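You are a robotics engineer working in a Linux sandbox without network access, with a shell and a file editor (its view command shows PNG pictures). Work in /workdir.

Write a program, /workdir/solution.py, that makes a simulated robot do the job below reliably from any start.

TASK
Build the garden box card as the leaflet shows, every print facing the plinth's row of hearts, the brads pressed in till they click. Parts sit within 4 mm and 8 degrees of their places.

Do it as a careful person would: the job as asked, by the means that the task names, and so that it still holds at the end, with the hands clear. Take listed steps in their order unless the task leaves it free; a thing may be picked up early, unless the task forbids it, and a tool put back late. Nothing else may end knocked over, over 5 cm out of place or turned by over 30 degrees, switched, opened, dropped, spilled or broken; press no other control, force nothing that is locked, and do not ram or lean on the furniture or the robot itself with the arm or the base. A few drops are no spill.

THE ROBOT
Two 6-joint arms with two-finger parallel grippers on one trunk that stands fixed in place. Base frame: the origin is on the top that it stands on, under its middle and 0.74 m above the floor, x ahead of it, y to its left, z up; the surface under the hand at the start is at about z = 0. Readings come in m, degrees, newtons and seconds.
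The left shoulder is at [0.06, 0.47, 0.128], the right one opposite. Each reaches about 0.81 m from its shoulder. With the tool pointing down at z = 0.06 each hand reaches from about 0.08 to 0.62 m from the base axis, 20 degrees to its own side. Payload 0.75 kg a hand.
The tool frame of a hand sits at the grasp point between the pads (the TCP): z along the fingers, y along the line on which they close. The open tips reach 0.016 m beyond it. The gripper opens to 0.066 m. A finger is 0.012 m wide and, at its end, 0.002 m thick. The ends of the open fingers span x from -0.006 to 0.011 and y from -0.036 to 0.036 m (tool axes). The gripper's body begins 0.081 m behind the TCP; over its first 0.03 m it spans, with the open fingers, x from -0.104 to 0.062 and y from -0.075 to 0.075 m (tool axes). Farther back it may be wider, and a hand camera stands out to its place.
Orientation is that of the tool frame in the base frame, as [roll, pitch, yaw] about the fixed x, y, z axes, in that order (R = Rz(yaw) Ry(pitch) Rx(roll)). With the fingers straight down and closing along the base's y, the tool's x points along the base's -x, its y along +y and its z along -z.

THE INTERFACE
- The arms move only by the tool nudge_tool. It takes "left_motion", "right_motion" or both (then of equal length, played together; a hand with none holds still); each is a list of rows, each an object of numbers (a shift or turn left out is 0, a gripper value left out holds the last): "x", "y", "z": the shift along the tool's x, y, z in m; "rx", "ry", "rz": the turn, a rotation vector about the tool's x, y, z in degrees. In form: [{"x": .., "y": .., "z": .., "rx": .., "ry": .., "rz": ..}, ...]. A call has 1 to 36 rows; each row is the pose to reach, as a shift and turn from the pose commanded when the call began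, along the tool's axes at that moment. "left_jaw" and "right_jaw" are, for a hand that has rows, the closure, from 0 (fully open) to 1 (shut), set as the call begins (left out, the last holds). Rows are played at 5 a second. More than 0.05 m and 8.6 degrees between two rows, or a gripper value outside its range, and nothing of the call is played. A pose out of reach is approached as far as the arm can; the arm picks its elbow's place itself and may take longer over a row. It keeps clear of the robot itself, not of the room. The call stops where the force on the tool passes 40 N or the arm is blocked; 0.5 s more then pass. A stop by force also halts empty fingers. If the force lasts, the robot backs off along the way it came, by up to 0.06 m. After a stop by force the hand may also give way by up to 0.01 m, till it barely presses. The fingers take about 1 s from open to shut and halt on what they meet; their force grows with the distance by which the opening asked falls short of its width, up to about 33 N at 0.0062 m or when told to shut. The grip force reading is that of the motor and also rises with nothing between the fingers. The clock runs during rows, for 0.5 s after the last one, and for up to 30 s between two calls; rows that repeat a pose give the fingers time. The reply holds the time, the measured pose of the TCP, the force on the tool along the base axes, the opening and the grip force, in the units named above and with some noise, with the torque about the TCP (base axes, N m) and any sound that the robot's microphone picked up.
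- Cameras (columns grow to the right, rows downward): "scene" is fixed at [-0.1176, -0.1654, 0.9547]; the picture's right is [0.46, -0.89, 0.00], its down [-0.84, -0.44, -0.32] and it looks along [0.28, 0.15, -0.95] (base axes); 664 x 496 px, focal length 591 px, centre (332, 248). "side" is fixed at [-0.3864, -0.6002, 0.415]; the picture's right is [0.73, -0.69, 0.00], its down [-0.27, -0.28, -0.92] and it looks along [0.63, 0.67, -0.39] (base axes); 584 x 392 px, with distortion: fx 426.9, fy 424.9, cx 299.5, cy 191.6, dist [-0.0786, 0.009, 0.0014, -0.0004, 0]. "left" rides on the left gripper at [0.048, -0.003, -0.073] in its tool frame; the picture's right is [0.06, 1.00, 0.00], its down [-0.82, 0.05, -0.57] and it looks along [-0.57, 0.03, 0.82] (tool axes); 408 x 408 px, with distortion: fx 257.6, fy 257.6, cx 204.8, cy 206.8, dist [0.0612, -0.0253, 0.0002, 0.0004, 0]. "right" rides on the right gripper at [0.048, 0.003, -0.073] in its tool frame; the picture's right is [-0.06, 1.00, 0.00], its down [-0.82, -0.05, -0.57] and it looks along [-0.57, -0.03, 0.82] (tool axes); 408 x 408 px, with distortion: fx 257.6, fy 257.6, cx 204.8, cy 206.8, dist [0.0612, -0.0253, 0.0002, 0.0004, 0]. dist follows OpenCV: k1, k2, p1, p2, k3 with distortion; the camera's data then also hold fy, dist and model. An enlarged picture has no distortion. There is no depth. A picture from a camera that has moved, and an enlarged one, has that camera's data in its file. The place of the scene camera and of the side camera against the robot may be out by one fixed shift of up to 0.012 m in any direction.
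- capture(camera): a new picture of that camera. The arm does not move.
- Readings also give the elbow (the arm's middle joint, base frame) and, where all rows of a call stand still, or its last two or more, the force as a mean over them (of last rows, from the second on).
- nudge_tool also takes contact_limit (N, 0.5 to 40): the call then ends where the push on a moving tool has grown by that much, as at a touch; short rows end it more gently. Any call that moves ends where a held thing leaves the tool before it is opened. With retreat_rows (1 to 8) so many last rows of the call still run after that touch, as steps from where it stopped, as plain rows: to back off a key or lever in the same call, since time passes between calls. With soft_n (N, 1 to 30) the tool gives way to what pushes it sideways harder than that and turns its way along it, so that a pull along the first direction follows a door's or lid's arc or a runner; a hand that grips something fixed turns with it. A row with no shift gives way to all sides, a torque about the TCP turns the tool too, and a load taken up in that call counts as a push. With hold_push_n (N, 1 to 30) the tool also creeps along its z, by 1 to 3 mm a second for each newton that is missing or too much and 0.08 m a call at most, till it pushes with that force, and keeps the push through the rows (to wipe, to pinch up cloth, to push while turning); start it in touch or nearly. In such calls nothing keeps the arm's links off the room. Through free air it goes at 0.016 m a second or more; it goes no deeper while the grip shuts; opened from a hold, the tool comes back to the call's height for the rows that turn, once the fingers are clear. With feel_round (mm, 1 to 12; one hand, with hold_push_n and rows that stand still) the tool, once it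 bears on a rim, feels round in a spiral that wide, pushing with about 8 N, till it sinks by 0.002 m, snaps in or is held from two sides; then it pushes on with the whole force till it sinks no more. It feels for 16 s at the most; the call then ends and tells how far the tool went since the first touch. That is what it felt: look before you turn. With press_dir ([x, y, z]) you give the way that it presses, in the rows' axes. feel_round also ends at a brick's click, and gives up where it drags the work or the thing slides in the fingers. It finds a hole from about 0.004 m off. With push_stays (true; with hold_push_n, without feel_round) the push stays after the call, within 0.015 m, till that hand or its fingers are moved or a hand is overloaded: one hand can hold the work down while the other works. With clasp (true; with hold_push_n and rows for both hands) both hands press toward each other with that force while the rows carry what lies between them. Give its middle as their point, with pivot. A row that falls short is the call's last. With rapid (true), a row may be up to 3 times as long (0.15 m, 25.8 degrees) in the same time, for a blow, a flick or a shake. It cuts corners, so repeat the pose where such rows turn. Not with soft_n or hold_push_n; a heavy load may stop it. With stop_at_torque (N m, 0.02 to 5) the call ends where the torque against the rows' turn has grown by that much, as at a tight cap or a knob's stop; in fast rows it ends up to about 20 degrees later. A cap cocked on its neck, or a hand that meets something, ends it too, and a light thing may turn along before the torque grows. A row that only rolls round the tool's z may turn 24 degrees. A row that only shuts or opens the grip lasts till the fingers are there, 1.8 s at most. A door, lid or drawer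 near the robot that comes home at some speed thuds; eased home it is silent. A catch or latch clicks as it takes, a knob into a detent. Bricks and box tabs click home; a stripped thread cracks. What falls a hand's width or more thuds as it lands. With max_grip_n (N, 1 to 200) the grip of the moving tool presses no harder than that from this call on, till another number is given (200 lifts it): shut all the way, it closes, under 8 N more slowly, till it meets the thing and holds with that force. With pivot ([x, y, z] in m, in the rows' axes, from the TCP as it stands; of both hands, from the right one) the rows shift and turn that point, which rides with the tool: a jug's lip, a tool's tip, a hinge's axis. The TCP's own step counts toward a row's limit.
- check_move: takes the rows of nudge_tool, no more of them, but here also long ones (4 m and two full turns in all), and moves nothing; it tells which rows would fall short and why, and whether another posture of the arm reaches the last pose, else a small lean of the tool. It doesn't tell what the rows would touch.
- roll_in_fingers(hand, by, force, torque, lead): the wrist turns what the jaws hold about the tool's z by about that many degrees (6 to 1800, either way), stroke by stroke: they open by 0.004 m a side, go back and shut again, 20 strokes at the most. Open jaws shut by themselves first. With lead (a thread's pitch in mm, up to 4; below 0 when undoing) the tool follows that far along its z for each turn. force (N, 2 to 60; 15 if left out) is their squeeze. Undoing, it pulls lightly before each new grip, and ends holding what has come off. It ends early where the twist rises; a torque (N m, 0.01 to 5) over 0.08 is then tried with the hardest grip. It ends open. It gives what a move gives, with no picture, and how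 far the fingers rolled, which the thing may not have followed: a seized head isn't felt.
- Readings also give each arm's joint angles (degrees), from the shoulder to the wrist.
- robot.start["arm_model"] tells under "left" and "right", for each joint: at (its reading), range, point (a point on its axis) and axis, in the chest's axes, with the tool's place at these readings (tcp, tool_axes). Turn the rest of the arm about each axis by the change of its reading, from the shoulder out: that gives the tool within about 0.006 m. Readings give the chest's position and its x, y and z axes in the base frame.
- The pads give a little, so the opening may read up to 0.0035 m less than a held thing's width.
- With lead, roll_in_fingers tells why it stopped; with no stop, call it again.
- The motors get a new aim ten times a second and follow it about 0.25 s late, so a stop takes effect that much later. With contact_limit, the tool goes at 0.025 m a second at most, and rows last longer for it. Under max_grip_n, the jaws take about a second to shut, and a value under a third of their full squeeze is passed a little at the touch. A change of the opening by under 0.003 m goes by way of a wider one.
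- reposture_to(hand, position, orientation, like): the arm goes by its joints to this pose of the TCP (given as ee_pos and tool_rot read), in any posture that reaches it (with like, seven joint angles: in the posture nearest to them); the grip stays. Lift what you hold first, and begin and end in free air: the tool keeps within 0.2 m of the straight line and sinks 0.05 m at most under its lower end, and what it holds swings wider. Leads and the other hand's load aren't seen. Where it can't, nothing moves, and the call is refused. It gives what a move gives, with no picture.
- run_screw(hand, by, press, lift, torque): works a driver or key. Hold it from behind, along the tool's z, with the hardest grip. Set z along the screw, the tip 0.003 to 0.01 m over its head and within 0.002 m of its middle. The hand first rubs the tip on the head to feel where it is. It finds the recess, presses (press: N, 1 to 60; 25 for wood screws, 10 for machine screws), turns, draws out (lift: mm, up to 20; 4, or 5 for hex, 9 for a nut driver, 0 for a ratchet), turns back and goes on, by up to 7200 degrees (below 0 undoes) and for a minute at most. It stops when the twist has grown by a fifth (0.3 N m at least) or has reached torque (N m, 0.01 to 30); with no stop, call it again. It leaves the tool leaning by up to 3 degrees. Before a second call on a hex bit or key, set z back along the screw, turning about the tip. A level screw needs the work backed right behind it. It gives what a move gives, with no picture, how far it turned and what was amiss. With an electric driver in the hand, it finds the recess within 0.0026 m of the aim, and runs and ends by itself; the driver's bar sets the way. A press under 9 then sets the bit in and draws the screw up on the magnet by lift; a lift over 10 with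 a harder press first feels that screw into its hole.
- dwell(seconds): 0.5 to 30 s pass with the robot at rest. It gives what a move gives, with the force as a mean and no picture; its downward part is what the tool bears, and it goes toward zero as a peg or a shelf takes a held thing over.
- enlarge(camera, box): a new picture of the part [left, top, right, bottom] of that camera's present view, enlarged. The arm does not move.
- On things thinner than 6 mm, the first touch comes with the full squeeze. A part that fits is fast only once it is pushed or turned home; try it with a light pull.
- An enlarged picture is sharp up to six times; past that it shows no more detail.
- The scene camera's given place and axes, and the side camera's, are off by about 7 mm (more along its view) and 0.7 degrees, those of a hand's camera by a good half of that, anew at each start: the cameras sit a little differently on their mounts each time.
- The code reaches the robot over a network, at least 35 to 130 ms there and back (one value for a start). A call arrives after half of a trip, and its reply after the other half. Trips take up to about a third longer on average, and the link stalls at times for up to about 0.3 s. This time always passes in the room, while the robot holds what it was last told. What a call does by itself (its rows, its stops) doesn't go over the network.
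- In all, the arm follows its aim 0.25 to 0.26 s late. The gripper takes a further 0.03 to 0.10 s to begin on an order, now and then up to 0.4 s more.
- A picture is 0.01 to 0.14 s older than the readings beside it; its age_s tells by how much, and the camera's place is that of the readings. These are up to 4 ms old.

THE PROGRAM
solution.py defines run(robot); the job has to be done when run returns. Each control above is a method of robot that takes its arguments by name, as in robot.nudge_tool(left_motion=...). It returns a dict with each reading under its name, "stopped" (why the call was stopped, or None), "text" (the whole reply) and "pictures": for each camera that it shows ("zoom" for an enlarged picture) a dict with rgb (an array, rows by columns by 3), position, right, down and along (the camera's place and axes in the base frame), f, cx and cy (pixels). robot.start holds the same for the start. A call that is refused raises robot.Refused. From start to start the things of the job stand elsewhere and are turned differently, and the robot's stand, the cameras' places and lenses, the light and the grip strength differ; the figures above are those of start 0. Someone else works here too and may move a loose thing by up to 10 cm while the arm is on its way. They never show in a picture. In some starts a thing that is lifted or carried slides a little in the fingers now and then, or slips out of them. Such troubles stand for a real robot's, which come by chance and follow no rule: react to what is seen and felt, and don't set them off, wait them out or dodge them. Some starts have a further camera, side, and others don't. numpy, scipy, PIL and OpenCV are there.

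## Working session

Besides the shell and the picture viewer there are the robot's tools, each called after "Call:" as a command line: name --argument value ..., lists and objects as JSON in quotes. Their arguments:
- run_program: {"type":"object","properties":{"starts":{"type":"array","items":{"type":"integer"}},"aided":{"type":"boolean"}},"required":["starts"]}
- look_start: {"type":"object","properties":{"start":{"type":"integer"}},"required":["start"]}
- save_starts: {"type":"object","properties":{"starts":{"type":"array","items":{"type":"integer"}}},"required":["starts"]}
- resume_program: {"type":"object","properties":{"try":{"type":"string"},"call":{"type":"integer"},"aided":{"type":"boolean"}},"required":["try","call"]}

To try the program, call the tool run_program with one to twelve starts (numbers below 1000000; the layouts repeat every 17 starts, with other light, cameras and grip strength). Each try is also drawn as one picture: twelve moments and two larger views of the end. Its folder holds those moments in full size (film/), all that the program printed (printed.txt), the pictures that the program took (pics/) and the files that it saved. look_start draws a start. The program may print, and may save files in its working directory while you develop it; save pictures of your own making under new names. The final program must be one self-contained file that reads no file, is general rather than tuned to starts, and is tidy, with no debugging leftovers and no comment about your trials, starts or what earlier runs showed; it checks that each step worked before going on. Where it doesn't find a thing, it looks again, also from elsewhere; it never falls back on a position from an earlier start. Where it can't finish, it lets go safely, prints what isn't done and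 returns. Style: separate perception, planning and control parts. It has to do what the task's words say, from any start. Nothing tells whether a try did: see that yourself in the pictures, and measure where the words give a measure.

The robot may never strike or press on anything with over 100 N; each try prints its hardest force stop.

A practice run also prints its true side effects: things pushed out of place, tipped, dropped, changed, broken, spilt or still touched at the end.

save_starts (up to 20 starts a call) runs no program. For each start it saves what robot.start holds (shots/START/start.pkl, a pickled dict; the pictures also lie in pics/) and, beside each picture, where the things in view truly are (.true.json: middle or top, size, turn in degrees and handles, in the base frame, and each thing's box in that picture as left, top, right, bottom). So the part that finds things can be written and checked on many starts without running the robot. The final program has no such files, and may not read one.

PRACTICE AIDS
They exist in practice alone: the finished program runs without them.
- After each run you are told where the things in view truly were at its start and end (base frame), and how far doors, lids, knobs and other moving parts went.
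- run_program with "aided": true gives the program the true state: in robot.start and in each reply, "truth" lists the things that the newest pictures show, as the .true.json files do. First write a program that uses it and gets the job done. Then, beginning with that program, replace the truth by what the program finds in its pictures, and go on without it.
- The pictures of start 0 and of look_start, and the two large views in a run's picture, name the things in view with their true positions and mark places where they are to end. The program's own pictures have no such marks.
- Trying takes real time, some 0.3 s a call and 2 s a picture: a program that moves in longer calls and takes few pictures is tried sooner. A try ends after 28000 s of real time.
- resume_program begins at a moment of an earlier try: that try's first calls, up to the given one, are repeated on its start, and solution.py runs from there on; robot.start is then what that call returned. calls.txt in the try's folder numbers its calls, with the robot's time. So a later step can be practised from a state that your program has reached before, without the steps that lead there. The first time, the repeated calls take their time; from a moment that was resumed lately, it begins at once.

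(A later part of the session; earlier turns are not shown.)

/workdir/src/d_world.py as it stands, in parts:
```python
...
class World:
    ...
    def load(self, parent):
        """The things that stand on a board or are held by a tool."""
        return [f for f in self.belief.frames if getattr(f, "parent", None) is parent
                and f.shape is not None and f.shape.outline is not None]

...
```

```bash
cd /workdir && cat src/g_control.py src/h_job.py
```

```text
# ======================================================================================
# Control
# ======================================================================================


class Slack:
    """By how much each joint trails its command: a sag, plus friction against its last motion."""

    def __init__(self):
        self.state = np.radians([(0, 0.2), (-0.65, 0.55), (-0.5, 0.45), (0, 0.15), (0, 0.2), (0, 0.2)])
        self.scale = np.radians([0.06, 0.25, 0.25, 0.08, 0.08, 0.08])
        self.covariance = np.eye(2) * np.square(self.scale)[:, None, None]

    def lead(self, directions):
        return self.state[:, 0] + directions * self.state[:, 1]

    def learn(self, directions, trailing, travel):
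        drift = np.square(self.scale * min(1.0, 0.15 + travel))
        self.covariance += drift[:, None, None] * np.diag([1, 0.15])
        for k in np.flatnonzero(abs(directions) == 1):
            row = np.array([1, directions[k]])
            gain = self.covariance[k] @ row / (row @ self.covariance[k] @ row + (0.06 * DEG) ** 2)
            self.state[k] += gain * np.clip(trailing[k] - row @ self.state[k], -0.6 * DEG, 0.6 * DEG)
            self.covariance[k] -= np.outer(gain, row @ self.covariance[k])
        self.state[:, 1] = np.clip(self.state[:, 1], 0.05 * DEG, 1.0 * DEG)


class Interrupted(Trouble):
    """The robot stopped a motion by itself."""


class Arm:
    """Moves one arm and takes pictures with its camera."""

    def __init__(self, robot, world, side):
        self.robot, self.world, self.side = robot, world, side
        self.hand = world.hands[side]
        self.plan = Planner(world, self.hand)
        self.slack = Slack()
        self.aim = None          # the posture that was last commanded
        self.heard = ""

    def receive(self, reply):
        for hand in self.world.hands.values():
            hand.read(reply)
        self.heard += reply["text"]
        return reply

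    def take_over(self):
        """Commands the present posture outright, so that later rows start from a known pose."""
        self.aim = self.hand.angles + self.slack.lead(0)
        pose = self.hand.kinematics.forward(self.aim)[0]
        self.receive(self.robot.reposture_to(
            hand=self.side, position=pose[:3, 3].tolist(), like=np.insert(np.degrees(self.aim), 2, 0).tolist(),
            orientation=Rotation.from_matrix(pose[:3, :3]).as_euler("xyz", degrees=True).tolist()))

    def send(self, aims, gap=None, **options):
        """Plays commanded postures as rows, with more rows in between where two are too far apart."""
        def pose(angles):
            return self.hand.kinematics.forward(angles)[0]

        if self.aim is None:
            self.take_over()
        rows = []
        for a, b in zip([self.aim] + aims, aims):
            move = pose_twist(inv(pose(a)) @ pose(b))
            rows += list(np.linspace(a, b, int(max(norm(move[:3]) / 0.044, norm(move[3:]) / (7.8 * DEG))) + 2)[1:])
        if gap is not None:
            options[self.side + "_jaw"] = float(np.clip(1 - gap / MAX_GAP, 0, 1))
        while rows:
            origin = inv(pose(self.aim))
            moves = [pose_twist(origin @ pose(angles)) / np.repeat((1, DEG), 3) for angles in rows[:36]]
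            motion = [dict(zip(("x", "y", "z", "rx", "ry", "rz"), move.tolist())) for move in moves]
            reply = self.receive(self.robot.nudge_tool(**{self.side + "_motion": motion}, **options))
            if reply["stopped"]:
                self.aim = None
                raise Interrupted(reply["stopped"])
            self.aim, rows = rows[len(motion) - 1], rows[36:]

    def follow(self, path, gap=None, hold=1, touching=False, **options):
        """Goes through postures, leading each joint by its slack; learns the slack in free air."""
        start = self.hand.angles
        directions = np.clip(np.diff([start] + path, axis=0) / (0.03 * DEG), -1, 1)
        aims = [angles + self.slack.lead(direction) for angles, direction in zip(path, directions)]
        self.send(aims + aims[-1:] * hold, gap, **options)
        if not touching:
            self.slack.learn(directions[-1], aims[-1] - self.hand.angles, norm(path[-1] - start))

    def move(self, poses, step=0.01, **options):
        self.follow(self.plan.line(poses, step), **options)

    def travel(self, angles, gap=None):
        """Goes to a posture by a free route; the fingers open on the way only if they have room."""
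        widest = max(self.hand.gap, gap or 0)
        if gap is None or Obstacles(self.world, self.hand, widest).clearance(self.hand.angles) > 8 * MM:
            self.follow(self.plan.route(angles, widest), gap)
        else:
            self.follow(self.plan.route(angles, self.hand.gap))
            self.set_gap(gap)

    def approach(self, pose, gap, height):
        """Travels to the given height above a pose, coming down the last part on a straight line."""
        self.travel(self.plan.solve(self.plan.clear_above(pose, gap or self.hand.gap, height)), gap)
        self.move([raised(pose, height)])

    def rise(self, least, step=0.008):
        self.move([self.plan.clear_above(self.hand.pose(), self.hand.gap, least)], step, hold=0)

    def visit(self, target, azimuth, elevation, distance, other_postures=(), count=3):
        """Goes to one viewing posture after another, and pauses at each."""
        for angles in itertools.islice(self.plan.views(target, azimuth, elevation, distance, other_postures), count):
            try:
                if abs(angles - self.hand.angles).max() > 2 * DEG or self.hand.gap < MAX_GAP - 2 * MM:
                    self.travel(angles, MAX_GAP)
            except Unreachable:
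                continue
            yield

    def misfit(self, goal, points, axes):
        """How far points of the tool are from where the goal puts them, along the given axes."""
        return (apply(self.hand.pose(), points) - apply(goal, points)) @ axes

    def settle(self, goal, tolerance, points=((0, 0, TIP),), axes=np.eye(3), tries=8):
        """Corrects until the points are within the tolerance (mm), or the tries are used up."""
        for count in range(tries):
            if (abs(self.misfit(goal, points, axes)) < np.multiply(tolerance, MM * (1 + 0.08 * count))).all():
                return
            self.move([goal], 0.01, hold=0)

    def set_gap(self, gap, rows=4, **options):
        """Opens or shuts the fingers with the joints relaxed, and returns the opening reached."""
        for _ in range(3):
            before = self.hand.gap
            self.send([self.hand.angles + self.slack.lead(0)] * rows, gap, **options)
            if abs(self.hand.gap - gap) < 1 * MM or abs(self.hand.gap - before) < 0.3 * MM:
                break
        return self.hand.gap

    def photograph(self, points=None, margin=12 * MM):
        """A picture of the hand's camera, enlarged on the given points."""
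        return photograph(self.robot, self.world, self.hand.camera, points, margin)


def photograph(robot, world, camera, points=None, margin=12 * MM):
    lens = robot.start["pictures"][camera.name]
    size = np.array(lens["rgb"].shape[1::-1], float)
    low, high = np.zeros(2), size
    if points is not None:
        local = apply(inv(camera.pose()), points)
        depth = np.maximum(local[:, 2:], 0.02)
        pixels = local[:, :2] / depth * lens["f"] + (lens["cx"], lens["cy"])
        border = margin * lens["f"] / depth
        low, high = np.clip((pixels - border).min(0), 0, size), np.clip((pixels + border).max(0), 0, size)
    extent = size * np.clip(((high - low) / size).max(), 1 / 5, 1)
    corner = np.clip((low + high - extent) / 2, 0, size - extent)
    box = np.clip(np.r_[corner, corner + extent], 0, np.r_[size, size])
    data = robot.enlarge(camera=camera.name, box=box.tolist())["pictures"]["zoom"]
    if camera.name in world.hands:
        hand = world.hands[camera.name]
        hand.note(camera_pose(data) @ inv(hand.mount), hand.angles)
    return Picture(data, camera)


# ======================================================================================
# The job
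# ======================================================================================

WORK_PLACE = flat(0.185, 0.06, BOARD_TOP, -90 * DEG)      # where both arms reach every slot of the plinth


class Lost(Trouble):
    """A thing is not where it was believed to be."""

    def __init__(self, thing):
        super().__init__("the " + thing.name + " is not where it was")
        self.thing = thing


def corners_of(*things):
    return np.vstack([apply(thing.pose(), thing.shape.corners()) for thing in things])


class Lookout:
    """Takes the pictures that keep the world up to date, and looks for what is missing."""

    def __init__(self, robot, world, arms):
        self.robot, self.world, self.arms = robot, world, arms

    def park(self, arm, ahead=0.24):
        """Takes a hand out of the way, high up on its own side."""
        sign = arm.hand.sign
        arm.travel(arm.plan.solve(shift(ahead, 0.27 * sign, 0.27) @ tool_axes(100 * DEG * sign, 10 * DEG)))

    def free_arms(self, place):
        arms = [arm for arm in self.arms.values() if not self.world.load(arm.hand.tool)]
        return sorted(arms, key=lambda arm: -arm.hand.sign * (place[1] - 0.03))

    def wide_pictures(self, points, margin):
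        """Pictures of a region: from the fixed cameras, then from the hands, from ever new sides."""
        place = points.mean(0)
        for camera in self.world.fixed_cameras.values():
            yield photograph(self.robot, self.world, camera, points, margin)
        for arm in self.arms.values():
            self.park(arm)
        yield photograph(self.robot, self.world, self.world.fixed_cameras["scene"], points, margin)
        for arm, azimuth in itertools.product(self.free_arms(place), (180, 130, 80)):
            for _ in arm.visit(place, azimuth * DEG * arm.hand.sign, 68 * DEG, 0.28, count=1):
                yield arm.photograph()
            self.park(arm)

    def find(self, thing, span, sigma=World.MOVED):
        """Looks for a thing that may have been moved, and turned by up to `span` degrees."""
        self.world.belief.loosen(thing, sigma)
        for picture in self.wide_pictures(corners_of(thing), 2 * sigma[0]):
            if self.world.search(picture, thing, np.arange(-span, span + 1, 8) * DEG):
                return
        raise Trouble("the " + thing.name + " cannot be found")

    def see(self, arm, board, held=None, needed=0.6):
        """Measures a board, and a part held near it, with one picture of a hand's camera."""
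        world = self.world
        picture = arm.photograph(corners_of(*world.with_load(board), *[held] * bool(held)), 8 * MM)
        shares = world.track(picture, board, World.SLID, needed)
        if not shares:
            raise Lost(board)
        if held:
            shares.update(world.track(picture, held, World.SLIPPED * bool(held.parent is not arm.hand.tool), needed) or {})
        return shares

    def see_from(self, arm, board, azimuth, elevation, distance):
        for _ in arm.visit(corners_of(*self.world.with_load(board)).mean(0), azimuth, elevation, distance, count=2):
            try:
                return self.see(arm, board)
            except Lost:
                continue
        raise Lost(board)

    def insist(self, step, *arguments):
        """Repeats a step after looking for a board that it has lost."""
        for _ in range(3):
            try:
                return step(*arguments)
            except Lost as lost:
                self.find(lost.thing, 24, World.MOVED * 1.4)
        return step(*arguments)

    def calibrate(self, arm):
        """Learns where the camera sits from the fingertips, and the joints' errors from the plinth."""
        hand = arm.hand
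        for azimuth, elevation in ((110, 52), (180, 72), (40, 72)):
            self.insist(self.see_from, arm, self.world.plinth, azimuth * DEG * hand.sign, elevation * DEG, 0.21)
            hand.fingertips.shape = fingertips_shape(hand.gap)
            self.world.see_fingertips(arm.photograph(apply(hand.pose(), hand.fingertips.shape.rows[:, :3]), 8 * MM), hand)
        self.park(arm)

    def survey(self):
        world = self.world
        for arm in self.arms.values():
            self.park(arm)
        self.find(world.plinth, 180, 0 * World.MOVED + spread((20, 20, 0), 0))
        for thing in (*world.racks.values(), world.easel):
            self.find(thing, 8, spread((15, 15, 0), 0))
        for arm in self.arms.values():
            self.calibrate(arm)


class Builder:
    """The steps of the leaflet."""

    def __init__(self, robot):
        self.world = World(robot.start)
        self.arms = {side: Arm(robot, self.world, side) for side in self.world.hands}
        self.lookout = Lookout(robot, self.world, self.arms)
        self.plans = {}

    def other(self, arm):
        return next(one for one in self.arms.values() if one is not arm)

    # ---- the plinth

    def plinth_grip(self, arm, poses):
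        """The tool's pose in the plinth's frame for pinching the wood between two long slots."""
        options = []
        for yaw in (0, np.pi):
            grip = shift(0, -11 * MM, -3 * MM) @ at_tips(tool_axes(yaw))
            try:
                path = arm.plan.line([pose @ grip for pose in poses], 0.02, arm.plan.solve(poses[0] @ grip))
            except Unreachable:
                continue
            options.append((max(map(arm.plan.strain, path)) + 0.3 * abs(path[-1][5]), grip))
        if not options:
            raise Unreachable("the plinth cannot be turned")
        return min(options, key=lambda option: option[0])[1]

    def face_plinth(self):
        """Slides the plinth to the work place, with its hearts toward the robot."""
        world, arm = self.world, self.arms["left"]
        plinth = world.plinth
        for _ in range(4):
            error = pose_twist(inv(WORK_PLACE) @ plinth.pose())
            if norm(error[:2]) < 8 * MM and abs(error[5]) < 4 * DEG:
                return
            poses, _ = plinth_slide(world, WORK_PLACE, np.zeros((0, 3)))
            grip = self.plinth_grip(arm, [plinth.pose()] + poses)
            arm.approach(plinth.pose() @ grip, 42 * MM, 0.06)
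            self.lookout.see(arm, plinth)
            arm.move([raised(plinth.pose() @ grip, 8 * MM)], 8 * MM)
            arm.settle(raised(plinth.pose() @ grip, 5 * MM), (1.5, 0.45, 1), axes=plinth.pose()[:3, :3])
            arm.move([plinth.pose() @ grip], 1.5 * MM, touching=True)
            if abs(arm.set_gap(0) - 39 * MM) < 4 * MM:
                grip = inv(plinth.pose()) @ arm.hand.pose()
                arm.move([at_height(pose, plinth.pose()[2, 3]) @ grip for pose in poses], 5 * MM, touching=True, hold=2)
                reached = arm.hand.pose() @ inv(grip)
                plinth.value = flat(*reached[:2, 3], plinth.pose()[2, 3], heading(reached))
                arm.set_gap(41.6 * MM, rows=8)
            world.belief.loosen(plinth, World.SLID * 3)
            arm.move([raised(arm.hand.pose(), 8 * MM)], 2 * MM, touching=True, hold=0)
            arm.rise(0.04)
            self.lookout.see_from(arm, plinth, 110 * DEG, 55 * DEG, 0.21)
        raise Trouble("the plinth does not come to the work place")

    # ---- the cards

    def grasp_card(self, arm, card, grip):
        """Pinches a card that stands in a board, after a close look at it."""
        world, board = self.world, card.parent
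        arm.approach(card.pose() @ grip, CardPlan.OPEN, 0.03)
        self.lookout.see(arm, board)
        axes = card.pose()[:3, :3]
        arm.move([raised(card.pose() @ grip, 19 * MM)])
        arm.settle(raised(card.pose() @ grip, 17 * MM), (2, 2, 1), axes=axes)
        arm.move([card.pose() @ grip], 5 * MM)
        arm.settle(card.pose() @ grip, (1.2, 1.2, 0.6), axes=axes, tries=4)
        gap = arm.set_gap(0)
        world.belief.loosen(board, World.SLID)
        if not 0.5 * MM < gap < 3.5 * MM:
            arm.set_gap(CardPlan.OPEN)
            arm.rise(0.03)
            raise Lost(board)
        slip = pose_twist(grip @ inv(arm.hand.pose()) @ card.pose()) * (1, 1, 0, 0, 0, 1)
        world.attach(card, arm.hand.tool, inv(grip) @ twist_pose(slip), World.HELD)

    def take_card(self, arm, card):
        rack = card.parent
        self.lookout.see_from(arm, rack, 170 * DEG * arm.hand.sign, 58 * DEG, 0.25)
        self.plans[card] = CardPlan(arm.plan, card)
        self.grasp_card(arm, card, self.plans[card].grip)
        arm.move([raised(arm.hand.pose(), 18 * MM)], 4 * MM, touching=True, hold=0)
        arm.rise(0.01)

    def watch(self, arm, goals, card):
        """Sends the free hand to where it sees the held card over the plinth; yields at each such post."""
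        watcher = self.other(arm)
        azimuth = heading(self.world.plinth.pose()) - (90 + 48 * watcher.hand.sign) * DEG
        target = (self.world.plinth.pose()[:3, 3] + (goals[0] @ card.value)[:3, 3]) / 2 + 0.02 * UP
        return watcher.visit(target, azimuth, 38 * DEG, 0.3, [arm.plan.solve(pose) for pose in goals])

    def seat_error(self, card, seat_pose):
        """The offset of a card's tab from its seat: along the slot, up, across, and the three turns."""
        tab = shift(y=-TAB_DEPTH)
        return pose_twist(inv(self.world.plinth.pose() @ seat_pose @ tab) @ card.pose() @ tab)

    def seat_card(self, arm, card):
        world, plinth, plan = self.world, self.world.plinth, self.plans[card]
        watcher = self.other(arm)

        def goal(height, across=0.0):
            return plinth.pose() @ over_seat(plan.seat, height, plan.lean, across) @ inv(card.value)

        outward = 0.02 * (np.sign(plan.seat[:2, 3] @ plan.seat[:2, 2]) if card.name.endswith("wall") else 1)
        entry = arm.plan.clear_above(goal(TAB_DEPTH, outward), arm.hand.gap, 0.02)
        posts = self.watch(arm, [goal(0), entry], card)
        if next(posts, "none") == "none":
            raise Trouble("there is no place to watch the " + card.name + " from")
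        self.lookout.see(watcher, plinth)
        arm.approach(goal(TAB_DEPTH, outward), None, 0.02)
        for across in np.array([0, 0, 0.8, -0.8, 1.6, -1.6]) * MM:
            arm.move([goal(TAB_DEPTH + 8 * MM)], 8 * MM)
            while not self.lookout.see(watcher, plinth, card).get(card.name):
                if next(posts, "none") == "none":
                    raise Trouble("the " + card.name + " cannot be seen in the hand")
            self.lookout.see(arm, plinth, card)
            half = max(card.shape.tab / 2 - 2, 0) * MM
            tab = apply(card.value, [(-half, -TAB_DEPTH, 0), (half, -TAB_DEPTH, 0)])
            arm.move([goal(TAB_DEPTH + 3 * MM, across)], 3 * MM, hold=0)
            arm.settle(goal(TAB_DEPTH + 2 * MM, across), (0.8, 1.0, 0.45), tab, (plinth.pose() @ plan.seat)[:3, :3])
            arm.move([goal(max(plan.early - 1 * MM, 6 * MM), across)], 1.5 * MM, touching=True)
            if plan.early < 6 * MM and self.seat_error(card, plan.seat)[1] < 10 * MM:
                arm.move([goal(plan.early or -1 * MM)], 2 * MM, touching=True)
            world.belief.loosen(plinth, World.SLID)
            world.belief.loosen(card, World.SLIPPED)
            self.lookout.see(watcher, plinth, card)
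            error = self.seat_error(card, plan.seat)
            if error[1] < plan.early + 3 * MM and abs(error[0]) < 3 * MM and abs(error[2]) < 3 * MM:
                break
            arm.move([raised(arm.hand.pose(), TAB_DEPTH + 4 * MM - error[1])], 3 * MM, touching=True, hold=0)
        else:
            raise Trouble("the " + card.name + " does not go into its slot")
        arm.set_gap(CardPlan.RELEASED)
        world.attach(card, plinth, plan.seat @ shift(y=max(error[1], 0) / 2), World.STANDING + spread((0, 2.5, 0), (0, 0, 1)))
        arm.move([raised(arm.hand.pose(), 18 * MM)], 5 * MM, touching=True, hold=0)
        arm.rise(0.02)
        self.lookout.see(watcher, plinth)

    def is_seated(self, card):
        error = abs(self.seat_error(card, self.plans[card].seat))
        return card.parent is self.world.plinth and error[:3].max() < 2 * MM and error[3:].max() < 4 * DEG

    def build_card(self, name):
        card = self.world.cards[name]
        arm = self.arms["left" if name in RACK_SEATS["left"] else "right"]
        self.lookout.insist(self.take_card, arm, card)
        self.lookout.insist(self.seat_card, arm, card)
        if not self.is_seated(card):
            print("not seated", name)

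    def steps(self):
        yield "finding the things", self.lookout.survey
        yield "turning the plinth", lambda: self.lookout.insist(self.face_plinth)
        for name in PLINTH_SEATS:
            yield name, lambda name=name: self.build_card(name)


def run(robot):
    builder = Builder(robot)
    steps = list(builder.steps())
    for index, (name, step) in enumerate(steps):
        try:
            step()
        except (Trouble, robot.Refused) as trouble:
            print("Stopped:", trouble)
            print("Not done:", ", ".join(name for name, _ in steps[index:]))
            return
```

```bash
cd /workdir && cat dev.py build.py ed.py rep.py t21.py mock.py; ls runs; cat sheet.py lg.py truth.py
```

```text
import pickle, time, traceback, os, copy
def fname(f): return getattr(f, 'name', None) or 'joints ' + str(f.rows.start)
def dump_state(B):
    W = B.world
    return dict(frames=[(fname(f), fname(f.parent) if getattr(f, 'parent', None) else None, f.value.copy()) for f in W.belief.frames],
                cov=W.belief.covariance.copy(), hands={s: (h.joints.reading.copy(), h.gap) for s, h in W.hands.items()},
                arms={s: (a.aim, a.slack.state.copy(), a.slack.covariance.copy()) for s, a in B.arms.items()},
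                plans={c.name: dict(p.__dict__) for c, p in B.plans.items()},
                brads=[dict(b.__dict__) for b in getattr(W, 'brads', [])] if False else None)
def load_state(B, S):
    W = B.world; by = {fname(f): f for f in W.belief.frames}; n = len(W.belief.covariance); idx = []; src = []
    for k, (name, parent, value) in enumerate(S['frames']):
        if name not in by: continue
        f = by[name]; f.value = value.copy(); idx += list(range(f.rows.start, f.rows.stop)); src += list(range(6 * k, 6 * k + 6))
        if hasattr(f, 'parent'): f.parent = by[parent] if parent else None
    W.belief.covariance[np.ix_(idx, idx)] = S['cov'][np.ix_(src, src)]
    for s, h in W.hands.items(): h.joints.reading, h.gap = S['hands'][s]
    for s, a in B.arms.items(): a.aim, a.slack.state, a.slack.covariance = S['arms'][s]
    for name, d in S['plans'].items():
        p = CardPlan.__new__(CardPlan); p.__dict__.update(d); B.plans[by[name]] = p
    W.update_slots()
def overlay(M, pic, things, hands, scale=1.5, gamma=.75):
    e = Edges(pic, things, *M.surroundings(pic, hands)); im = cv2.resize(((pic.rgb[..., ::-1] / 255.) ** gamma * 255).astype(np.uint8), None, fx=scale, fy=scale, interpolation=cv2.INTER_CUBIC)
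    if len(e.pixels) == 0: return im
    pl, st = pic.edges_across(e.pixels, e.normals, e.dark, 7); hit = ((abs(pl) < 1.3) & (st > .4)).any(1)
    for p, h in zip(e.pixels, hit): cv2.circle(im, tuple(np.round(((p + .5) * scale - .5) * 8).astype(int).tolist()), 6, (0, 255, 0) if h else (0, 0, 255), -1, cv2.LINE_AA, 3)
    return im
def tw(t): return '[' + ' '.join('%.1f' % v for v in np.asarray(t) / np.repeat((MM, DEG), 3)) + ']'
def mm(t): return '[' + ' '.join('%.1f' % (v / MM) for v in np.ravel(t)) + ']'
class Dev: B = None; calls = 0; t = 0.; last = None; truth = {}; out = None; n = 0; quiet = False; step = ''
def say(*a):
    if Dev.out is None: Dev.out = open('log.txt', 'w')
    print('%4d' % Dev.calls, *a, file=Dev.out, flush=True)
class Proxy:
    def __init__(s, r, start=None): s.r = r; s.start = start or r.start; s.Refused = r.Refused
    def __getattr__(s, k):
        def call(**kw):
            rep = getattr(s.r, k)(**kw); Dev.calls += 1; Dev.t = rep.get('time_s', Dev.t)
            if 'left_force' in rep: Dev.last = rep
            if rep.get('truth'): Dev.truth = rep['truth']
            if rep.get('stopped'): say('STOPPED', rep['stopped'])
            for l in rep['text'].split('\n'):
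                if any(w in l for w in ('sound', 'heard', 'click', 'thud')): say('SOUND', l[:200])
            if Dev.calls < 12: say(k, rep['text'][:600].replace('\n', ' | ')) if k == 'enlarge' and Dev.n == 0 else None
            return rep
        return call
_confirm = World.confirm; _match = Matcher.match; _search = World.search
def match(s, *a):
    Dev.res = _match(s, *a); return Dev.res
Matcher.match = match
def confirm(s, picture, things, needed=0.6, least=25, hidden=True):
    S = dump_state(Dev.B); f = things[0]; c0 = picture.camera.pose(); p0 = f.pose(); v0 = f.value.copy(); t = time.time()
    r = _confirm(s, picture, things, needed, least, hidden); Dev.n += 1
    rel = pose_twist(inv(inv(c0) @ p0) @ inv(picture.camera.pose()) @ f.pose())
    say('  see', Dev.n, picture.camera.name, '->', f.name, 'OK' if r else 'FAIL', ' '.join('%s%d:%.2f' % (t_.name[:3], n, sh) for t_, (n, sh) in zip(things, Dev.res) if n), 'rel', tw(rel), 'own', tw(pose_twist(inv(v0) @ f.value)), '%.1fs' % (time.time() - t))
    if not Dev.quiet:
        cv2.imwrite('o%03d.jpg' % Dev.n, overlay(s.matcher, picture, things, s.hands.values() if hidden else []), [cv2.IMWRITE_JPEG_QUALITY, 88])
        pickle.dump(dict(S=S, rgb=cv2.imencode('.png', picture.rgb)[1], f=picture.focal, c=picture.centre + .5, cam=picture.camera.name, things=[t_.name for t_ in things]), open('s%03d.pkl' % Dev.n, 'wb'))
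    return r
World.confirm = confirm
_settle = Arm.settle
def settle(s, goal, tolerance, points=((0, 0, TIP),), axes=np.eye(3), tries=8):
    c = Dev.calls; e0 = s.misfit(goal, points, axes); _settle(s, goal, tolerance, points, axes, tries)
    say('  settle', s.side, Dev.calls - c, mm(e0), '->', mm(s.misfit(goal, points, axes)))
Arm.settle = settle
_move = Arm.move
def move(s, poses, step=0.01, **o):
    _move(s, poses, step, **o)
    if o.get('touching'): say('  touch', s.side, 'err', mm(s.misfit(poses[-1], ((0, 0, TIP),), np.eye(3))), 'F', Dev.last[s.side + '_force'], 'gap', Dev.last[s.side + '_finger_gap'])
Arm.move = move
_gap = Arm.set_gap
def set_gap(s, gap, *a, **o):
    g = _gap(s, gap, *a, **o); say('  gap', s.side, mm(gap), mm(g), Dev.last[s.side + '_gripper_force']); return g
Arm.set_gap = set_gap
_se = Builder.seat_error
def seat_error(s, card, seat_pose):
    e = _se(s, card, seat_pose); say('  seat_error', card.name, tw(e)); return e
Builder.seat_error = seat_error
_cp = CardPlan.__init__
def cp(s, planner, card, *a):
    _cp(s, planner, card, *a); U = turn(x=90 * DEG) @ s.grip @ shift(3 * MM, 0, TIP)
    say('  plan', card.name, planner.hand.side, mm(U[:3, 3]), 'tilt', np.degrees(np.arcsin(U[0, 2])).round(), 'early', s.early)
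CardPlan.__init__ = cp
def status(B):
    W = B.world; P = W.plinth.pose()
    say('  state plinth', mm(P[:3, 3]), np.degrees(heading(P)).round(1), *['%s %s %s' % (k, np.degrees(h.joints.value).round(1), tw(pose_twist(h.tool.value))) for k, h in W.hands.items()])
    for t in Dev.truth:
        if t['name'] == 'slotted plinth': say('  truth plinth', t['centre'], t['yaw'])
def run(robot):
    start = None
    if RESUME:
        start = pickle.load(open(RESUME[0] + '/start.pkl', 'rb')); S = pickle.load(open(RESUME[0] + '/' + RESUME[1], 'rb')); Dev.calls = S['calls']
    R = Proxy(robot, start); pickle.dump({k: v for k, v in R.start.items()}, open('start.pkl', 'wb'))
    Dev.B = B = Builder(R); steps = list(STEPS(B) if STEPS else B.steps()); first = 0
    if RESUME: load_state(B, S); first = [n for n, _ in steps].index(S['next'] if len(RESUME) < 3 else RESUME[2])
    t0 = time.time(); done = []
    for index, (name, step) in list(enumerate(steps))[first:]:
        S = dump_state(B); S.update(calls=Dev.calls, next=name); pickle.dump(S, open('ck_%s.pkl' % name.replace(' ', '_'), 'wb'))
        say('==', name, 'sim', round(Dev.t), 'real', round(time.time() - t0)); Dev.step = name
        try: step(); status(B)
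        except Exception as e:
            say(traceback.format_exc()); print('FAILED', name, repr(e)); break
    print('end', Dev.calls, round(Dev.t), round(time.time() - t0))
RESUME = None; STEPS = None
import sys,re,glob
out=sys.argv[1];files=sorted(glob.glob('src/*.py'),key=lambda f:f.replace('_','0_',1) if f[5]=='_' else f)+sys.argv[2:]
s='\n\n\n'.join(t for t in (open(f).read().strip('\n') for f in files) if t)+'\n'
open(out,'w').write(s)
import glob
def sub(f,a,b,n=1):
    f=glob.glob('/workdir/src/'+f+'_*.py')[0] if '.' not in f else f
    s=open(f).read(); assert a in s,(f,a); open(f,'w').write(s.replace(a,b) if n==0 else s.replace(a,b,n))
import sys,os,pickle
os.system('python3 build.py /tmp/r%d.py dev.py'%os.getpid());exec(compile(open('/tmp/r%d.py'%os.getpid()).read(),'/tmp/r%d.py'%os.getpid(),'exec'))
from sheet import sheet
Dev.quiet=True;Dev.out=sys.stdout
class R0:
    Refused=Exception
    def __init__(s,run): s.start=pickle.load(open(f'runs/{run}/start.pkl','rb'))
def load(run,n,B=None,state=True):
    D=pickle.load(open(f'runs/{run}/s{n:03d}.pkl','rb'));B=B or Builder(R0(run));Dev.B=B
    if state: load_state(B,D['S'])
    by={fname(f):f for f in B.world.belief.frames}
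    p=Picture(dict(rgb=cv2.imdecode(D['rgb'],1),f=D['f'],cx=D['c'][0],cy=D['c'][1]),by[D['cam']])
    return B,B.world,p,[by[t] for t in D['things'] if t in by],D
exec(open('rep.py').read())
from lg import L
ims=[]
for run in('011_start9','011_start3'):
    for c in L(run)['log']:
        if c['tag']=='brad':
            B=Belief();M=Matcher(B);cam=Frame(B,'cam',None,c['T'],spread(.5,.2));p=Picture(c,cam);bl=pink_blobs(p)
            if not bl: print('none');continue
            mask,mid=max(bl,key=lambda b:b[0].sum());t=time.time();S=BradSighting(p,mask,mid,0);o=np.argsort(-S.scores)
            best={}
            for k in o: best.setdefault(round(S.ATTITUDES[k][0]/DEG),(round(S.ATTITUDES[k][1]/DEG),round(float(S.scores[k]),3)))
            f=Frame(B,'b',None,S.poses[o[0]],spread(1.5,(3,3,0)),brad_shape());v=f.value.copy();r=M.match(p,[f],[])
            print(best,round(time.time()-t,2),r,tw(pose_twist(inv(v)@f.value)))
            im=overlay(M,p,[f],[],2);cs,_=cv2.findContours(cv2.resize(mask.astype(np.uint8),None,fx=2,fy=2),cv2.RETR_LIST,cv2.CHAIN_APPROX_NONE)
            x,y=np.clip(mid*2-150,0,816-300).astype(int);ims.append(im[y:y+300,x:x+300].copy())
sheet(ims,'v/a.png',5,1)
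import sys,pickle,json,time,os,traceback
os.system('python3 build.py /tmp/s%d.py'%os.getpid());exec(compile(open('/tmp/s%d.py'%os.getpid()).read(),'/tmp/s%d.py'%os.getpid(),'exec'));exec(open('truth.py').read())
Slack.lead=lambda s,d:np.zeros(6);Slack.learn=lambda *a:None
class Mock:
    class Refused(Exception): pass
    def __init__(s,n):
        s.start=pickle.load(open(f'shots/{n}/start.pkl','rb'));s.k={h:Kinematics(s.start,h) for h in('left','right')}
        s.q={h:s.k[h].home.copy() for h in s.k};s.gap={h:.066 for h in s.k};s.t=0;s.calls=0;s.pics=0
        s.truth=layout_truth(json.load(open(f'shots/{n}/pics/000_scene.true.json'))['things'])
    def reply(s):
        r={'stopped':None,'text':'','time_s':s.t};s.calls+=1
        for h in s.k:
            P=s.k[h].forward(s.q[h])[0];r[h+'_ee_pos']=P[:3,3];r[h+'_tool_rot']=Rotation.from_matrix(P[:3,:3]).as_euler('xyz',degrees=True)
            r[h+'_joint angles']=np.insert(np.degrees(s.q[h]),2,0);r[h+'_finger_gap']=s.gap[h];r[h+'_force']=[0,0,0]
        return r
    def reposture_to(s,hand,position,orientation,like): s.q[hand]=np.radians(like)[Kinematics.MOVING];return s.reply()
    def nudge_tool(s,**kw):
        for h in s.k:
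            if h+'_motion' not in kw: continue
            P=s.k[h].forward(s.q[h])[0];prev=np.eye(4);assert len(kw[h+'_motion'])<=36
            for r in kw[h+'_motion']:
                D=twist_pose(np.array([r[k] for k in('x','y','z','rx','ry','rz')])*np.repeat((1,DEG),3));d=pose_twist(inv(prev)@D);prev=D
                assert norm(d[:3])<.05 and norm(d[3:])<8.6*DEG
                for _ in range(4): s.q[h]=s.k[h].refine(P@D,s.q[h])
            s.t+=.6+.2*len(kw[h+'_motion'])
            if h+'_jaw' in kw:
                g=(1-kw[h+'_jaw'])*.066;s.gap[h]=g if g>0 else (.039 if s.gap[h]>.035 else .0016 if s.gap[h]>.001 else 0)
        return s.reply()
    def enlarge(s,camera,box):
        s.pics+=1;r=s.reply();r['pictures']={'zoom':dict(rgb=np.zeros((8,8,3),np.uint8),f=1,cx=0,cy=0)};return r
World.confirm=lambda s,p,things,*a,**k:{t.name:1. for t in things}
def search(s,p,f,yaws):
    if f.name in R.truth: f.value=R.truth[f.name]
    return True
World.search=search
ci=CardPlan.__init__
def cp(s,planner,card):
    ci(s,planner,card)
    if V: U=turn(x=90*DEG)@s.grip@shift(3*MM,0,TIP);print('   ',card.name,(U[:3,3]/MM).round(),'tilt',np.degrees(np.arcsin(U[0,2])).round(),'cam',np.sign(U[0,0]),'early',s.early,round(finger_room(planner.world.plinth.pose()@over_seat(s.seat,s.early,s.lean)@s.grip,.006,edge_points(planner.world.load(planner.world.plinth)))*1e3,1),'seat',np.degrees(heading(s.seat)).round(),np.degrees(planner.solve(planner.world.plinth.pose()@s.seat@s.grip)).round(),np.degrees(planner.solve(card.pose()@s.grip)).round())
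CardPlan.__init__=cp
def why(o,q):
    pose,links=o.links(o.hand,q);P=np.r_[apply(pose,o.points),links];out=abs(P@o.turns+o.shifts)-o.halves;D=norm(np.maximum(out,0),axis=2)+np.minimum(out.max(2),0);D[:,-7:]-=.04
    b,p=np.unravel_index(D.argmin(),D.shape);to=norm(P[:,None]-o.other_links,axis=2).min(1)
    return f'clear {o.clearance(q):.3f} box {b}/{len(D)} {(o.halves[b,0]*2e3).round()} at {P[p].round(3)} pt {p}/{len(P)} d {D.min():.3f} links {to[:-7].min():.3f} {to[-7:].min():.3f}'
r0=Planner.route
def rt(s,goal,gap,**k):
    try: return r0(s,goal,gap,**k)
    except Unreachable as e:
        o=Obstacles(s.world,s.hand,gap);print('  route',s.hand.side,e,'\n     start',why(o,s.hand.angles),'\n     goal',why(o,goal),[h.pose()[:3,3].round(3) for h in s.world.hands.values()]);raise
Planner.route=rt
v0=Planner.views
def vw(s,t,*a):
    n=0
    for q in v0(s,t,*a):
        n+=1
        if V: e=(s.hand.pose(q)@s.hand.camera.value)[:3,3]-t;print('      view',s.hand.side,np.degrees(a[:2]).round(),'->',np.degrees([np.arctan2(e[1],e[0]),np.arcsin(e[2]/norm(e))]).round(),norm(e).round(2),np.degrees(q).round())
        yield q
    if n==0: print('      NO VIEW',s.hand.side,t.round(3),np.degrees(a[:2]).round())
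Planner.views=vw
V='v' in sys.argv
for n in [int(a) for a in sys.argv[1:] if a.isdigit()]:
    R=Mock(n);B=Builder(R);t0=time.time()
    for name,step in B.steps():
        t=time.time();c=R.calls;ts=R.t
        try: step()
        except Trouble as e: print(n,name,'FAILED',e,[f'{f.name}:{f.lineno}' for f in traceback.extract_tb(e.__traceback__)][1:]);break
        if V: print(name,R.calls-c,round(R.t-ts),round(time.time()-t,1))
    print('layout',n,R.calls,R.pics,round(R.t),round(time.time()-t0),flush=True)
002_start2
003_start2
004_start2
005_start2
006_start11
006_start2
006_start5
007_start2
007_start5
008_start2
008_start6
009_start2
009_start9
010_start2
010_start9
011_start3
011_start9
012_start0
012_start7
013_start0
013_start7
import sys, cv2, numpy as np
def sheet(files,out,cols=3,scale=1.0,labels=None):
    ims=[cv2.imread(f) if isinstance(f,str) else f for f in files]
    ims=[cv2.resize(i,None,fx=scale,fy=scale,interpolation=cv2.INTER_CUBIC if scale>1 else cv2.INTER_AREA) for i in ims]
    h=max(i.shape[0] for i in ims); w=max(i.shape[1] for i in ims)
    rows=(len(ims)+cols-1)//cols
    S=np.zeros((rows*h,cols*w,3),np.uint8)
    for k,i in enumerate(ims):
        i=i.copy()
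        lab=labels[k] if labels else (files[k].split('/')[-1][:-4] if isinstance(files[k],str) else str(k))
        cv2.putText(i,lab,(3,14),0,0.45,(0,0,0),3);cv2.putText(i,lab,(3,14),0,0.45,(0,255,255),1)
        S[k//cols*h:k//cols*h+i.shape[0],k%cols*w:k%cols*w+i.shape[1]]=i
    cv2.imwrite(out,S)
if __name__=='__main__':
    sheet(sys.argv[4:],sys.argv[1],int(sys.argv[2]),float(sys.argv[3]))
import pickle,sys,cv2,numpy as np
from sheet import sheet
def L(run): return pickle.load(open(f'runs/{run}/log.pkl','rb'))
if __name__=='__main__':
    run,out,cols,scale=sys.argv[1:5];keys=sys.argv[5:]
    log=L(run)['log'];sel=[(i,c) for i,c in enumerate(log) if any(k in c['tag'] or k==str(i) for k in keys)]
    sheet([c['rgb'][...,::-1].copy() for i,c in sel],out,int(cols),float(scale),[f"{i} {c['tag']}" for i,c in sel])
def layout_truth(things):
    T=lambda n:[t for t in things if t['name']==n]
    t=T('slotted plinth')[0];out={'plinth':flat(*t['centre'][:2],BOARD_TOP,t['yaw']*DEG)}
    for side,a,b,na,nb in(('left','hello banner','hill strip','banner','hill'),('right','red flower cut-out','orange flower cut-out','red flower','orange flower')):
        if not(T(a) and T(b)): continue
        A,B=(np.array(T(k)[0]['centre'][:2]) for k in(a,b));yaw=T(a)[0]['yaw']*DEG
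        P=flat(0,0,BOARD_TOP,yaw);P[:2,3]=(A+B)/2-P[:2,:2]@(RACK_SEATS[side][na][:2,3]+RACK_SEATS[side][nb][:2,3])/2;out[side+' rack']=P
    return out
```

View /workdir/v/a.png

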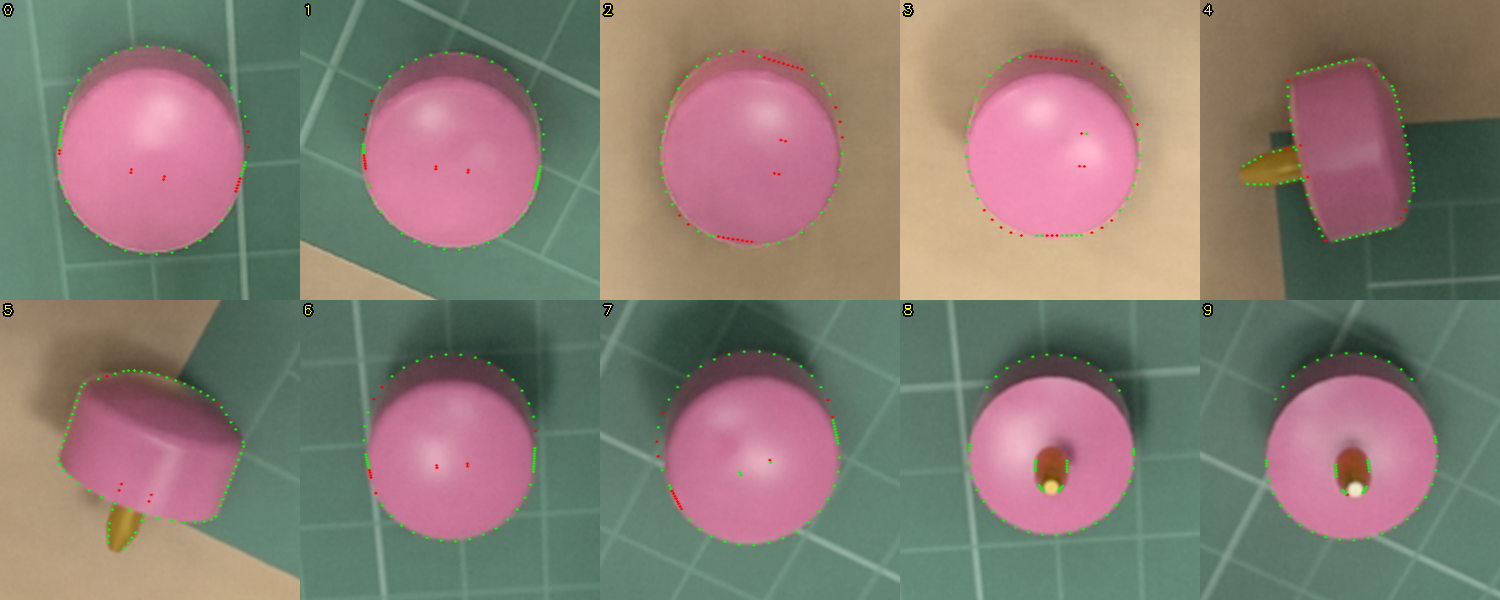

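View /workdir/start0/pics/000_scene.png

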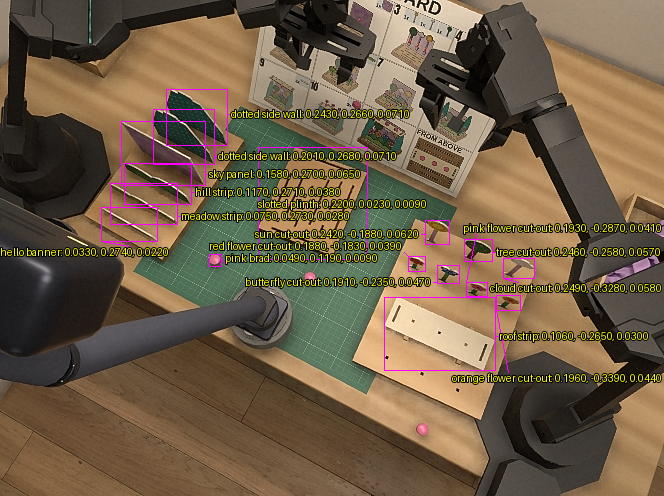

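```bash
cd /workdir && cat > t22.py <<'E'
import json,glob
for n in range(17):
    seen={}
    for f in glob.glob(f'shots/{n}/pics/*.true.json'):
        for t in json.load(open(f))['things']:
            if 'brad' in t['name']: seen[tuple(t['centre'])]=t
    print(n,[(k,{a:b for a,b in v.items() if a not in('name','centre','box')}) for k,v in seen.items()])
E
python3 t22.py | cut -c1-420; tail -30 runs/013_start0/log.txt | cut -c1-250; ls runs/013_start0 | grep -v '^[os][0-9]' | head -40
```

```text
0 [((0.049, 0.119, 0.009), {'size': [0.018, 0.018, 0.018], 'yaw': -52.0, 'tilt': 0, 'foot_top_z': [0.0, 0.018]})]
1 [((0.25, -0.413, 0.009), {'size': [0.018, 0.018, 0.018], 'yaw': -30.0, 'tilt': 0, 'foot_top_z': [0.0, 0.018]})]
2 [((0.082, -0.068, 0.009), {'size': [0.018, 0.018, 0.018], 'yaw': 167.0, 'tilt': 0, 'foot_top_z': [0.0, 0.018]})]
3 [((0.09, -0.119, 0.009), {'size': [0.018, 0.018, 0.018], 'yaw': 135.0, 'tilt': 0, 'foot_top_z': [0.0, 0.018]})]
4 [((-0.003, 0.138, 0.009), {'size': [0.018, 0.018, 0.018], 'yaw': -119.0, 'tilt': 0, 'foot_top_z': [0.0, 0.018]})]
5 [((0.298, -0.195, 0.009), {'size': [0.018, 0.018, 0.018], 'yaw': -168.0, 'tilt': 0, 'foot_top_z': [0.0, 0.018]})]
6 [((0.293, -0.293, 0.009), {'size': [0.018, 0.018, 0.018], 'yaw': -11.0, 'tilt': 0, 'foot_top_z': [0.0, 0.018]})]
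7 [((0.222, -0.112, 0.009), {'size': [0.018, 0.018, 0.018], 'yaw': -76.0, 'tilt': 0, 'foot_top_z': [0.0, 0.018]})]
8 [((-0.022, -0.175, 0.009), {'size': [0.018, 0.018, 0.018], 'yaw': -68.0, 'tilt': 0, 'foot_top_z': [0.0, 0.018]})]
9 [((0.308, -0.121, 0.009), {'size': [0.018, 0.018, 0.018], 'yaw': 56.0, 'tilt': 0, 'foot_top_z': [0.0, 0.018]})]
10 [((0.122, -0.111, 0.009), {'size': [0.018, 0.018, 0.018], 'yaw': 26.0, 'tilt': 180, 'foot_top_z': [0.0, 0.018]})]
11 [((0.315, -0.163, 0.009), {'size': [0.018, 0.018, 0.018], 'yaw': 114.0, 'tilt': 0, 'foot_top_z': [0.0, 0.018]})]
12 [((0.284, -0.395, 0.009), {'size': [0.018, 0.018, 0.018], 'yaw': -24.0, 'tilt': 0, 'foot_top_z': [0.0, 0.018]})]
13 [((0.32, -0.121, 0.009), {'size': [0.018, 0.018, 0.018], 'yaw': -4.0, 'tilt': 0, 'foot_top_z': [0.0, 0.018]})]
14 [((0.295, -0.349, 0.009), {'size': [0.018, 0.018, 0.018], 'yaw': 140.0, 'tilt': 0, 'foot_top_z': [0.0, 0.018]})]
15 [((0.334, -0.326, 0.009), {'size': [0.018, 0.018, 0.018], 'yaw': -53.0, 'tilt': 0, 'foot_top_z': [0.0, 0.018]})]
16 [((0.188, -0.083, 0.009), {'size': [0.018, 0.018, 0.018], 'yaw': -9.0, 'tilt': 0, 'foot_top_z': [0.0, 0.018]})]
 435   see 150 right -> plinth OK pli124:0.73 ban87:0.99 mea114:0.82 hil54:0.67 sky134:0.83 lef148:0.91 red115:0.70 but142:0.85 pin112:0.83 ora119:0.80 sun136:0.83 tre127:0.83 clo123:0.91 rel [-0.0 -0.1 0.1 -0.0 0.0 0.0] own [-0.0 -0.0 -0.0 0.0 0.0 0
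 435   seat_error left wall [0.1 -1.0 0.0 0.3 0.1 0.1]
 435   state plinth [189.5 61.3 17.3] -89.5 left [ 1.7  0.1  0.9 -4.4 -2.2  0.8] [-0.3 0.2 0.2 -0.0 0.1 -0.1] right [-0.8 -0.4  0.1  1.   1.4  3. ] [0.1 0.1 0.4 0.0 0.2 0.1]
 435   truth plinth [0.191, 0.059, 0.009] -89.0
 435 == right wall sim 675 real 935
 437   see 151 left -> left rack OK lef263:1.00 rig254:0.99 rel [0.1 0.0 -0.0 -0.0 0.0 0.0] own [0.1 0.1 0.0 0.0 -0.0 0.0] 0.4s
 437   plan right wall left [0.0 -0.0 103.0] tilt 0.0 early 0
 440   see 152 left -> left rack OK lef216:1.00 rig94:0.70 rel [-0.1 -0.8 0.2 -0.1 -0.0 -0.1] own [0.0 -0.3 -0.0 -0.0 -0.0 -0.0] 0.4s
 442   settle left 1 [-0.5 2.4 -0.0] -> [0.2 -0.3 -0.0]
 443   settle left 0 [0.3 0.7 -0.0] -> [0.3 0.7 -0.0]
 445   gap left [0.0] [1.5] 33.0
 446   touch left err [-0.7 1.6 -0.2] F [-0.5, 0.6, -2.1] gap 0.0015
 449   see 153 right -> plinth OK pli157:0.99 ban90:0.92 mea112:0.77 hil67:0.75 sky145:0.78 lef137:0.96 red115:0.76 but128:0.83 pin97:0.79 ora111:0.77 sun157:0.88 tre102:0.77 clo107:0.96 rel [0.9 -0.3 -0.9 -0.0 -0.2 0.0] own [0.0 -0.0 0.0 0.0 0.0 -0.
 453   see 154 right -> plinth OK pli125:0.98 ban90:0.62 mea76:0.67 hil12:0.83 sky66:0.70 lef139:0.86 but78:0.77 pin96:0.76 ora111:0.72 tre102:0.93 clo27:0.85 rel [-0.1 0.2 0.1 0.0 0.0 -0.0] own [-0.0 0.1 -0.0 0.0 0.0 0.0] 0.5s
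 453   see 155 right -> right wall OK rig209:0.93 rel [0.6 -0.2 -0.0 -0.1 0.0 0.1] own [0.6 -0.2 -0.0 -0.1 0.0 0.1] 0.1s
 454   see 156 left -> plinth OK pli103:0.28 ban18:1.00 mea93:0.98 hil74:0.91 lef7:1.00 red109:0.87 but144:0.88 pin81:0.81 ora119:0.76 sun84:0.69 tre45:0.73 clo150:0.69 rel [-0.0 0.8 -0.1 -0.0 -0.1 -0.1] own [-0.0 0.1 -0.0 -0.0 -0.0 -0.0] 0.4s
 454   see 157 left -> right wall OK rig66:0.65 rel [-0.2 -0.1 0.1 -0.0 -0.1 -0.0] own [-0.1 -0.1 0.1 -0.0 -0.1 -0.0] 0.0s
 460   settle left 5 [-0.1 -6.5 1.0 -0.1 -6.1 1.0] -> [0.1 -1.1 -0.0 0.1 -1.0 -0.1]
 461   touch left err [0.3 0.0 -0.5] F [1.8, -6.7, 1.2] gap 0.0015
 461   seat_error right wall [-0.5 5.5 -0.0 0.0 0.1 -0.1]
 462   touch left err [0.3 -0.9 0.6] F [0.9, -1.8, 6.2] gap 0.0015
 463   see 158 right -> plinth OK pli98:0.85 ban90:0.97 mea77:0.81 hil14:0.93 sky65:0.75 lef136:0.95 but116:0.81 pin96:0.83 ora111:0.77 tre102:0.73 clo44:0.93 rel [0.2 0.4 0.0 0.0 -0.0 0.0] own [0.2 0.4 0.0 -0.0 -0.0 0.0] 0.5s
 463   see 159 right -> right wall OK rig220:0.85 rel [0.6 0.1 0.3 -0.1 0.0 0.4] own [0.6 0.2 0.1 -0.1 0.0 0.4] 0.1s
 463   seat_error right wall [0.7 -0.3 -0.7 0.0 0.0 0.4]
 464   gap left [6.0] [5.1] 0.0
 465   touch left err [0.2 -0.1 -0.8] F [0.0, -1.1, -1.8] gap 0.0051
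 467   see 160 right -> plinth OK pli65:1.00 ban90:0.91 mea76:0.74 hil14:0.79 sky105:0.84 lef136:0.93 rig238:0.86 but113:0.83 pin96:0.81 ora111:0.77 tre102:0.79 clo40:0.95 rel [0.0 0.0 0.0 0.0 -0.0 0.0] own [0.0 0.0 -0.0 -0.0 0.0 0.0] 0.6s
 467   seat_error right wall [0.1 -0.4 0.0 0.1 0.1 0.1]
 467   state plinth [190.0 61.1 17.3] -89.5 left [ 1.7  0.1  1.  -4.4 -2.2  0.8] [-0.3 -0.0 0.0 0.1 0.0 -0.1] right [-0.8 -0.4  0.1  0.9  1.4  3. ] [-0.4 0.0 0.1 -0.1 -0.1 0.1]
 467   truth plinth [0.191, 0.059, 0.009] -89.0
calls.txt
ck_banner.pkl
ck_butterfly.pkl
ck_cloud.pkl
ck_finding_the_things.pkl
ck_hill.pkl
ck_left_wall.pkl
ck_meadow.pkl
ck_orange_flower.pkl
ck_pink_flower.pkl
ck_red_flower.pkl
ck_right_wall.pkl
ck_sky.pkl
ck_sun.pkl
ck_tree.pkl
ck_turning_the_plinth.pkl
film
film.png
log.txt
pics
printed.txt
solution.py
start.pkl
```

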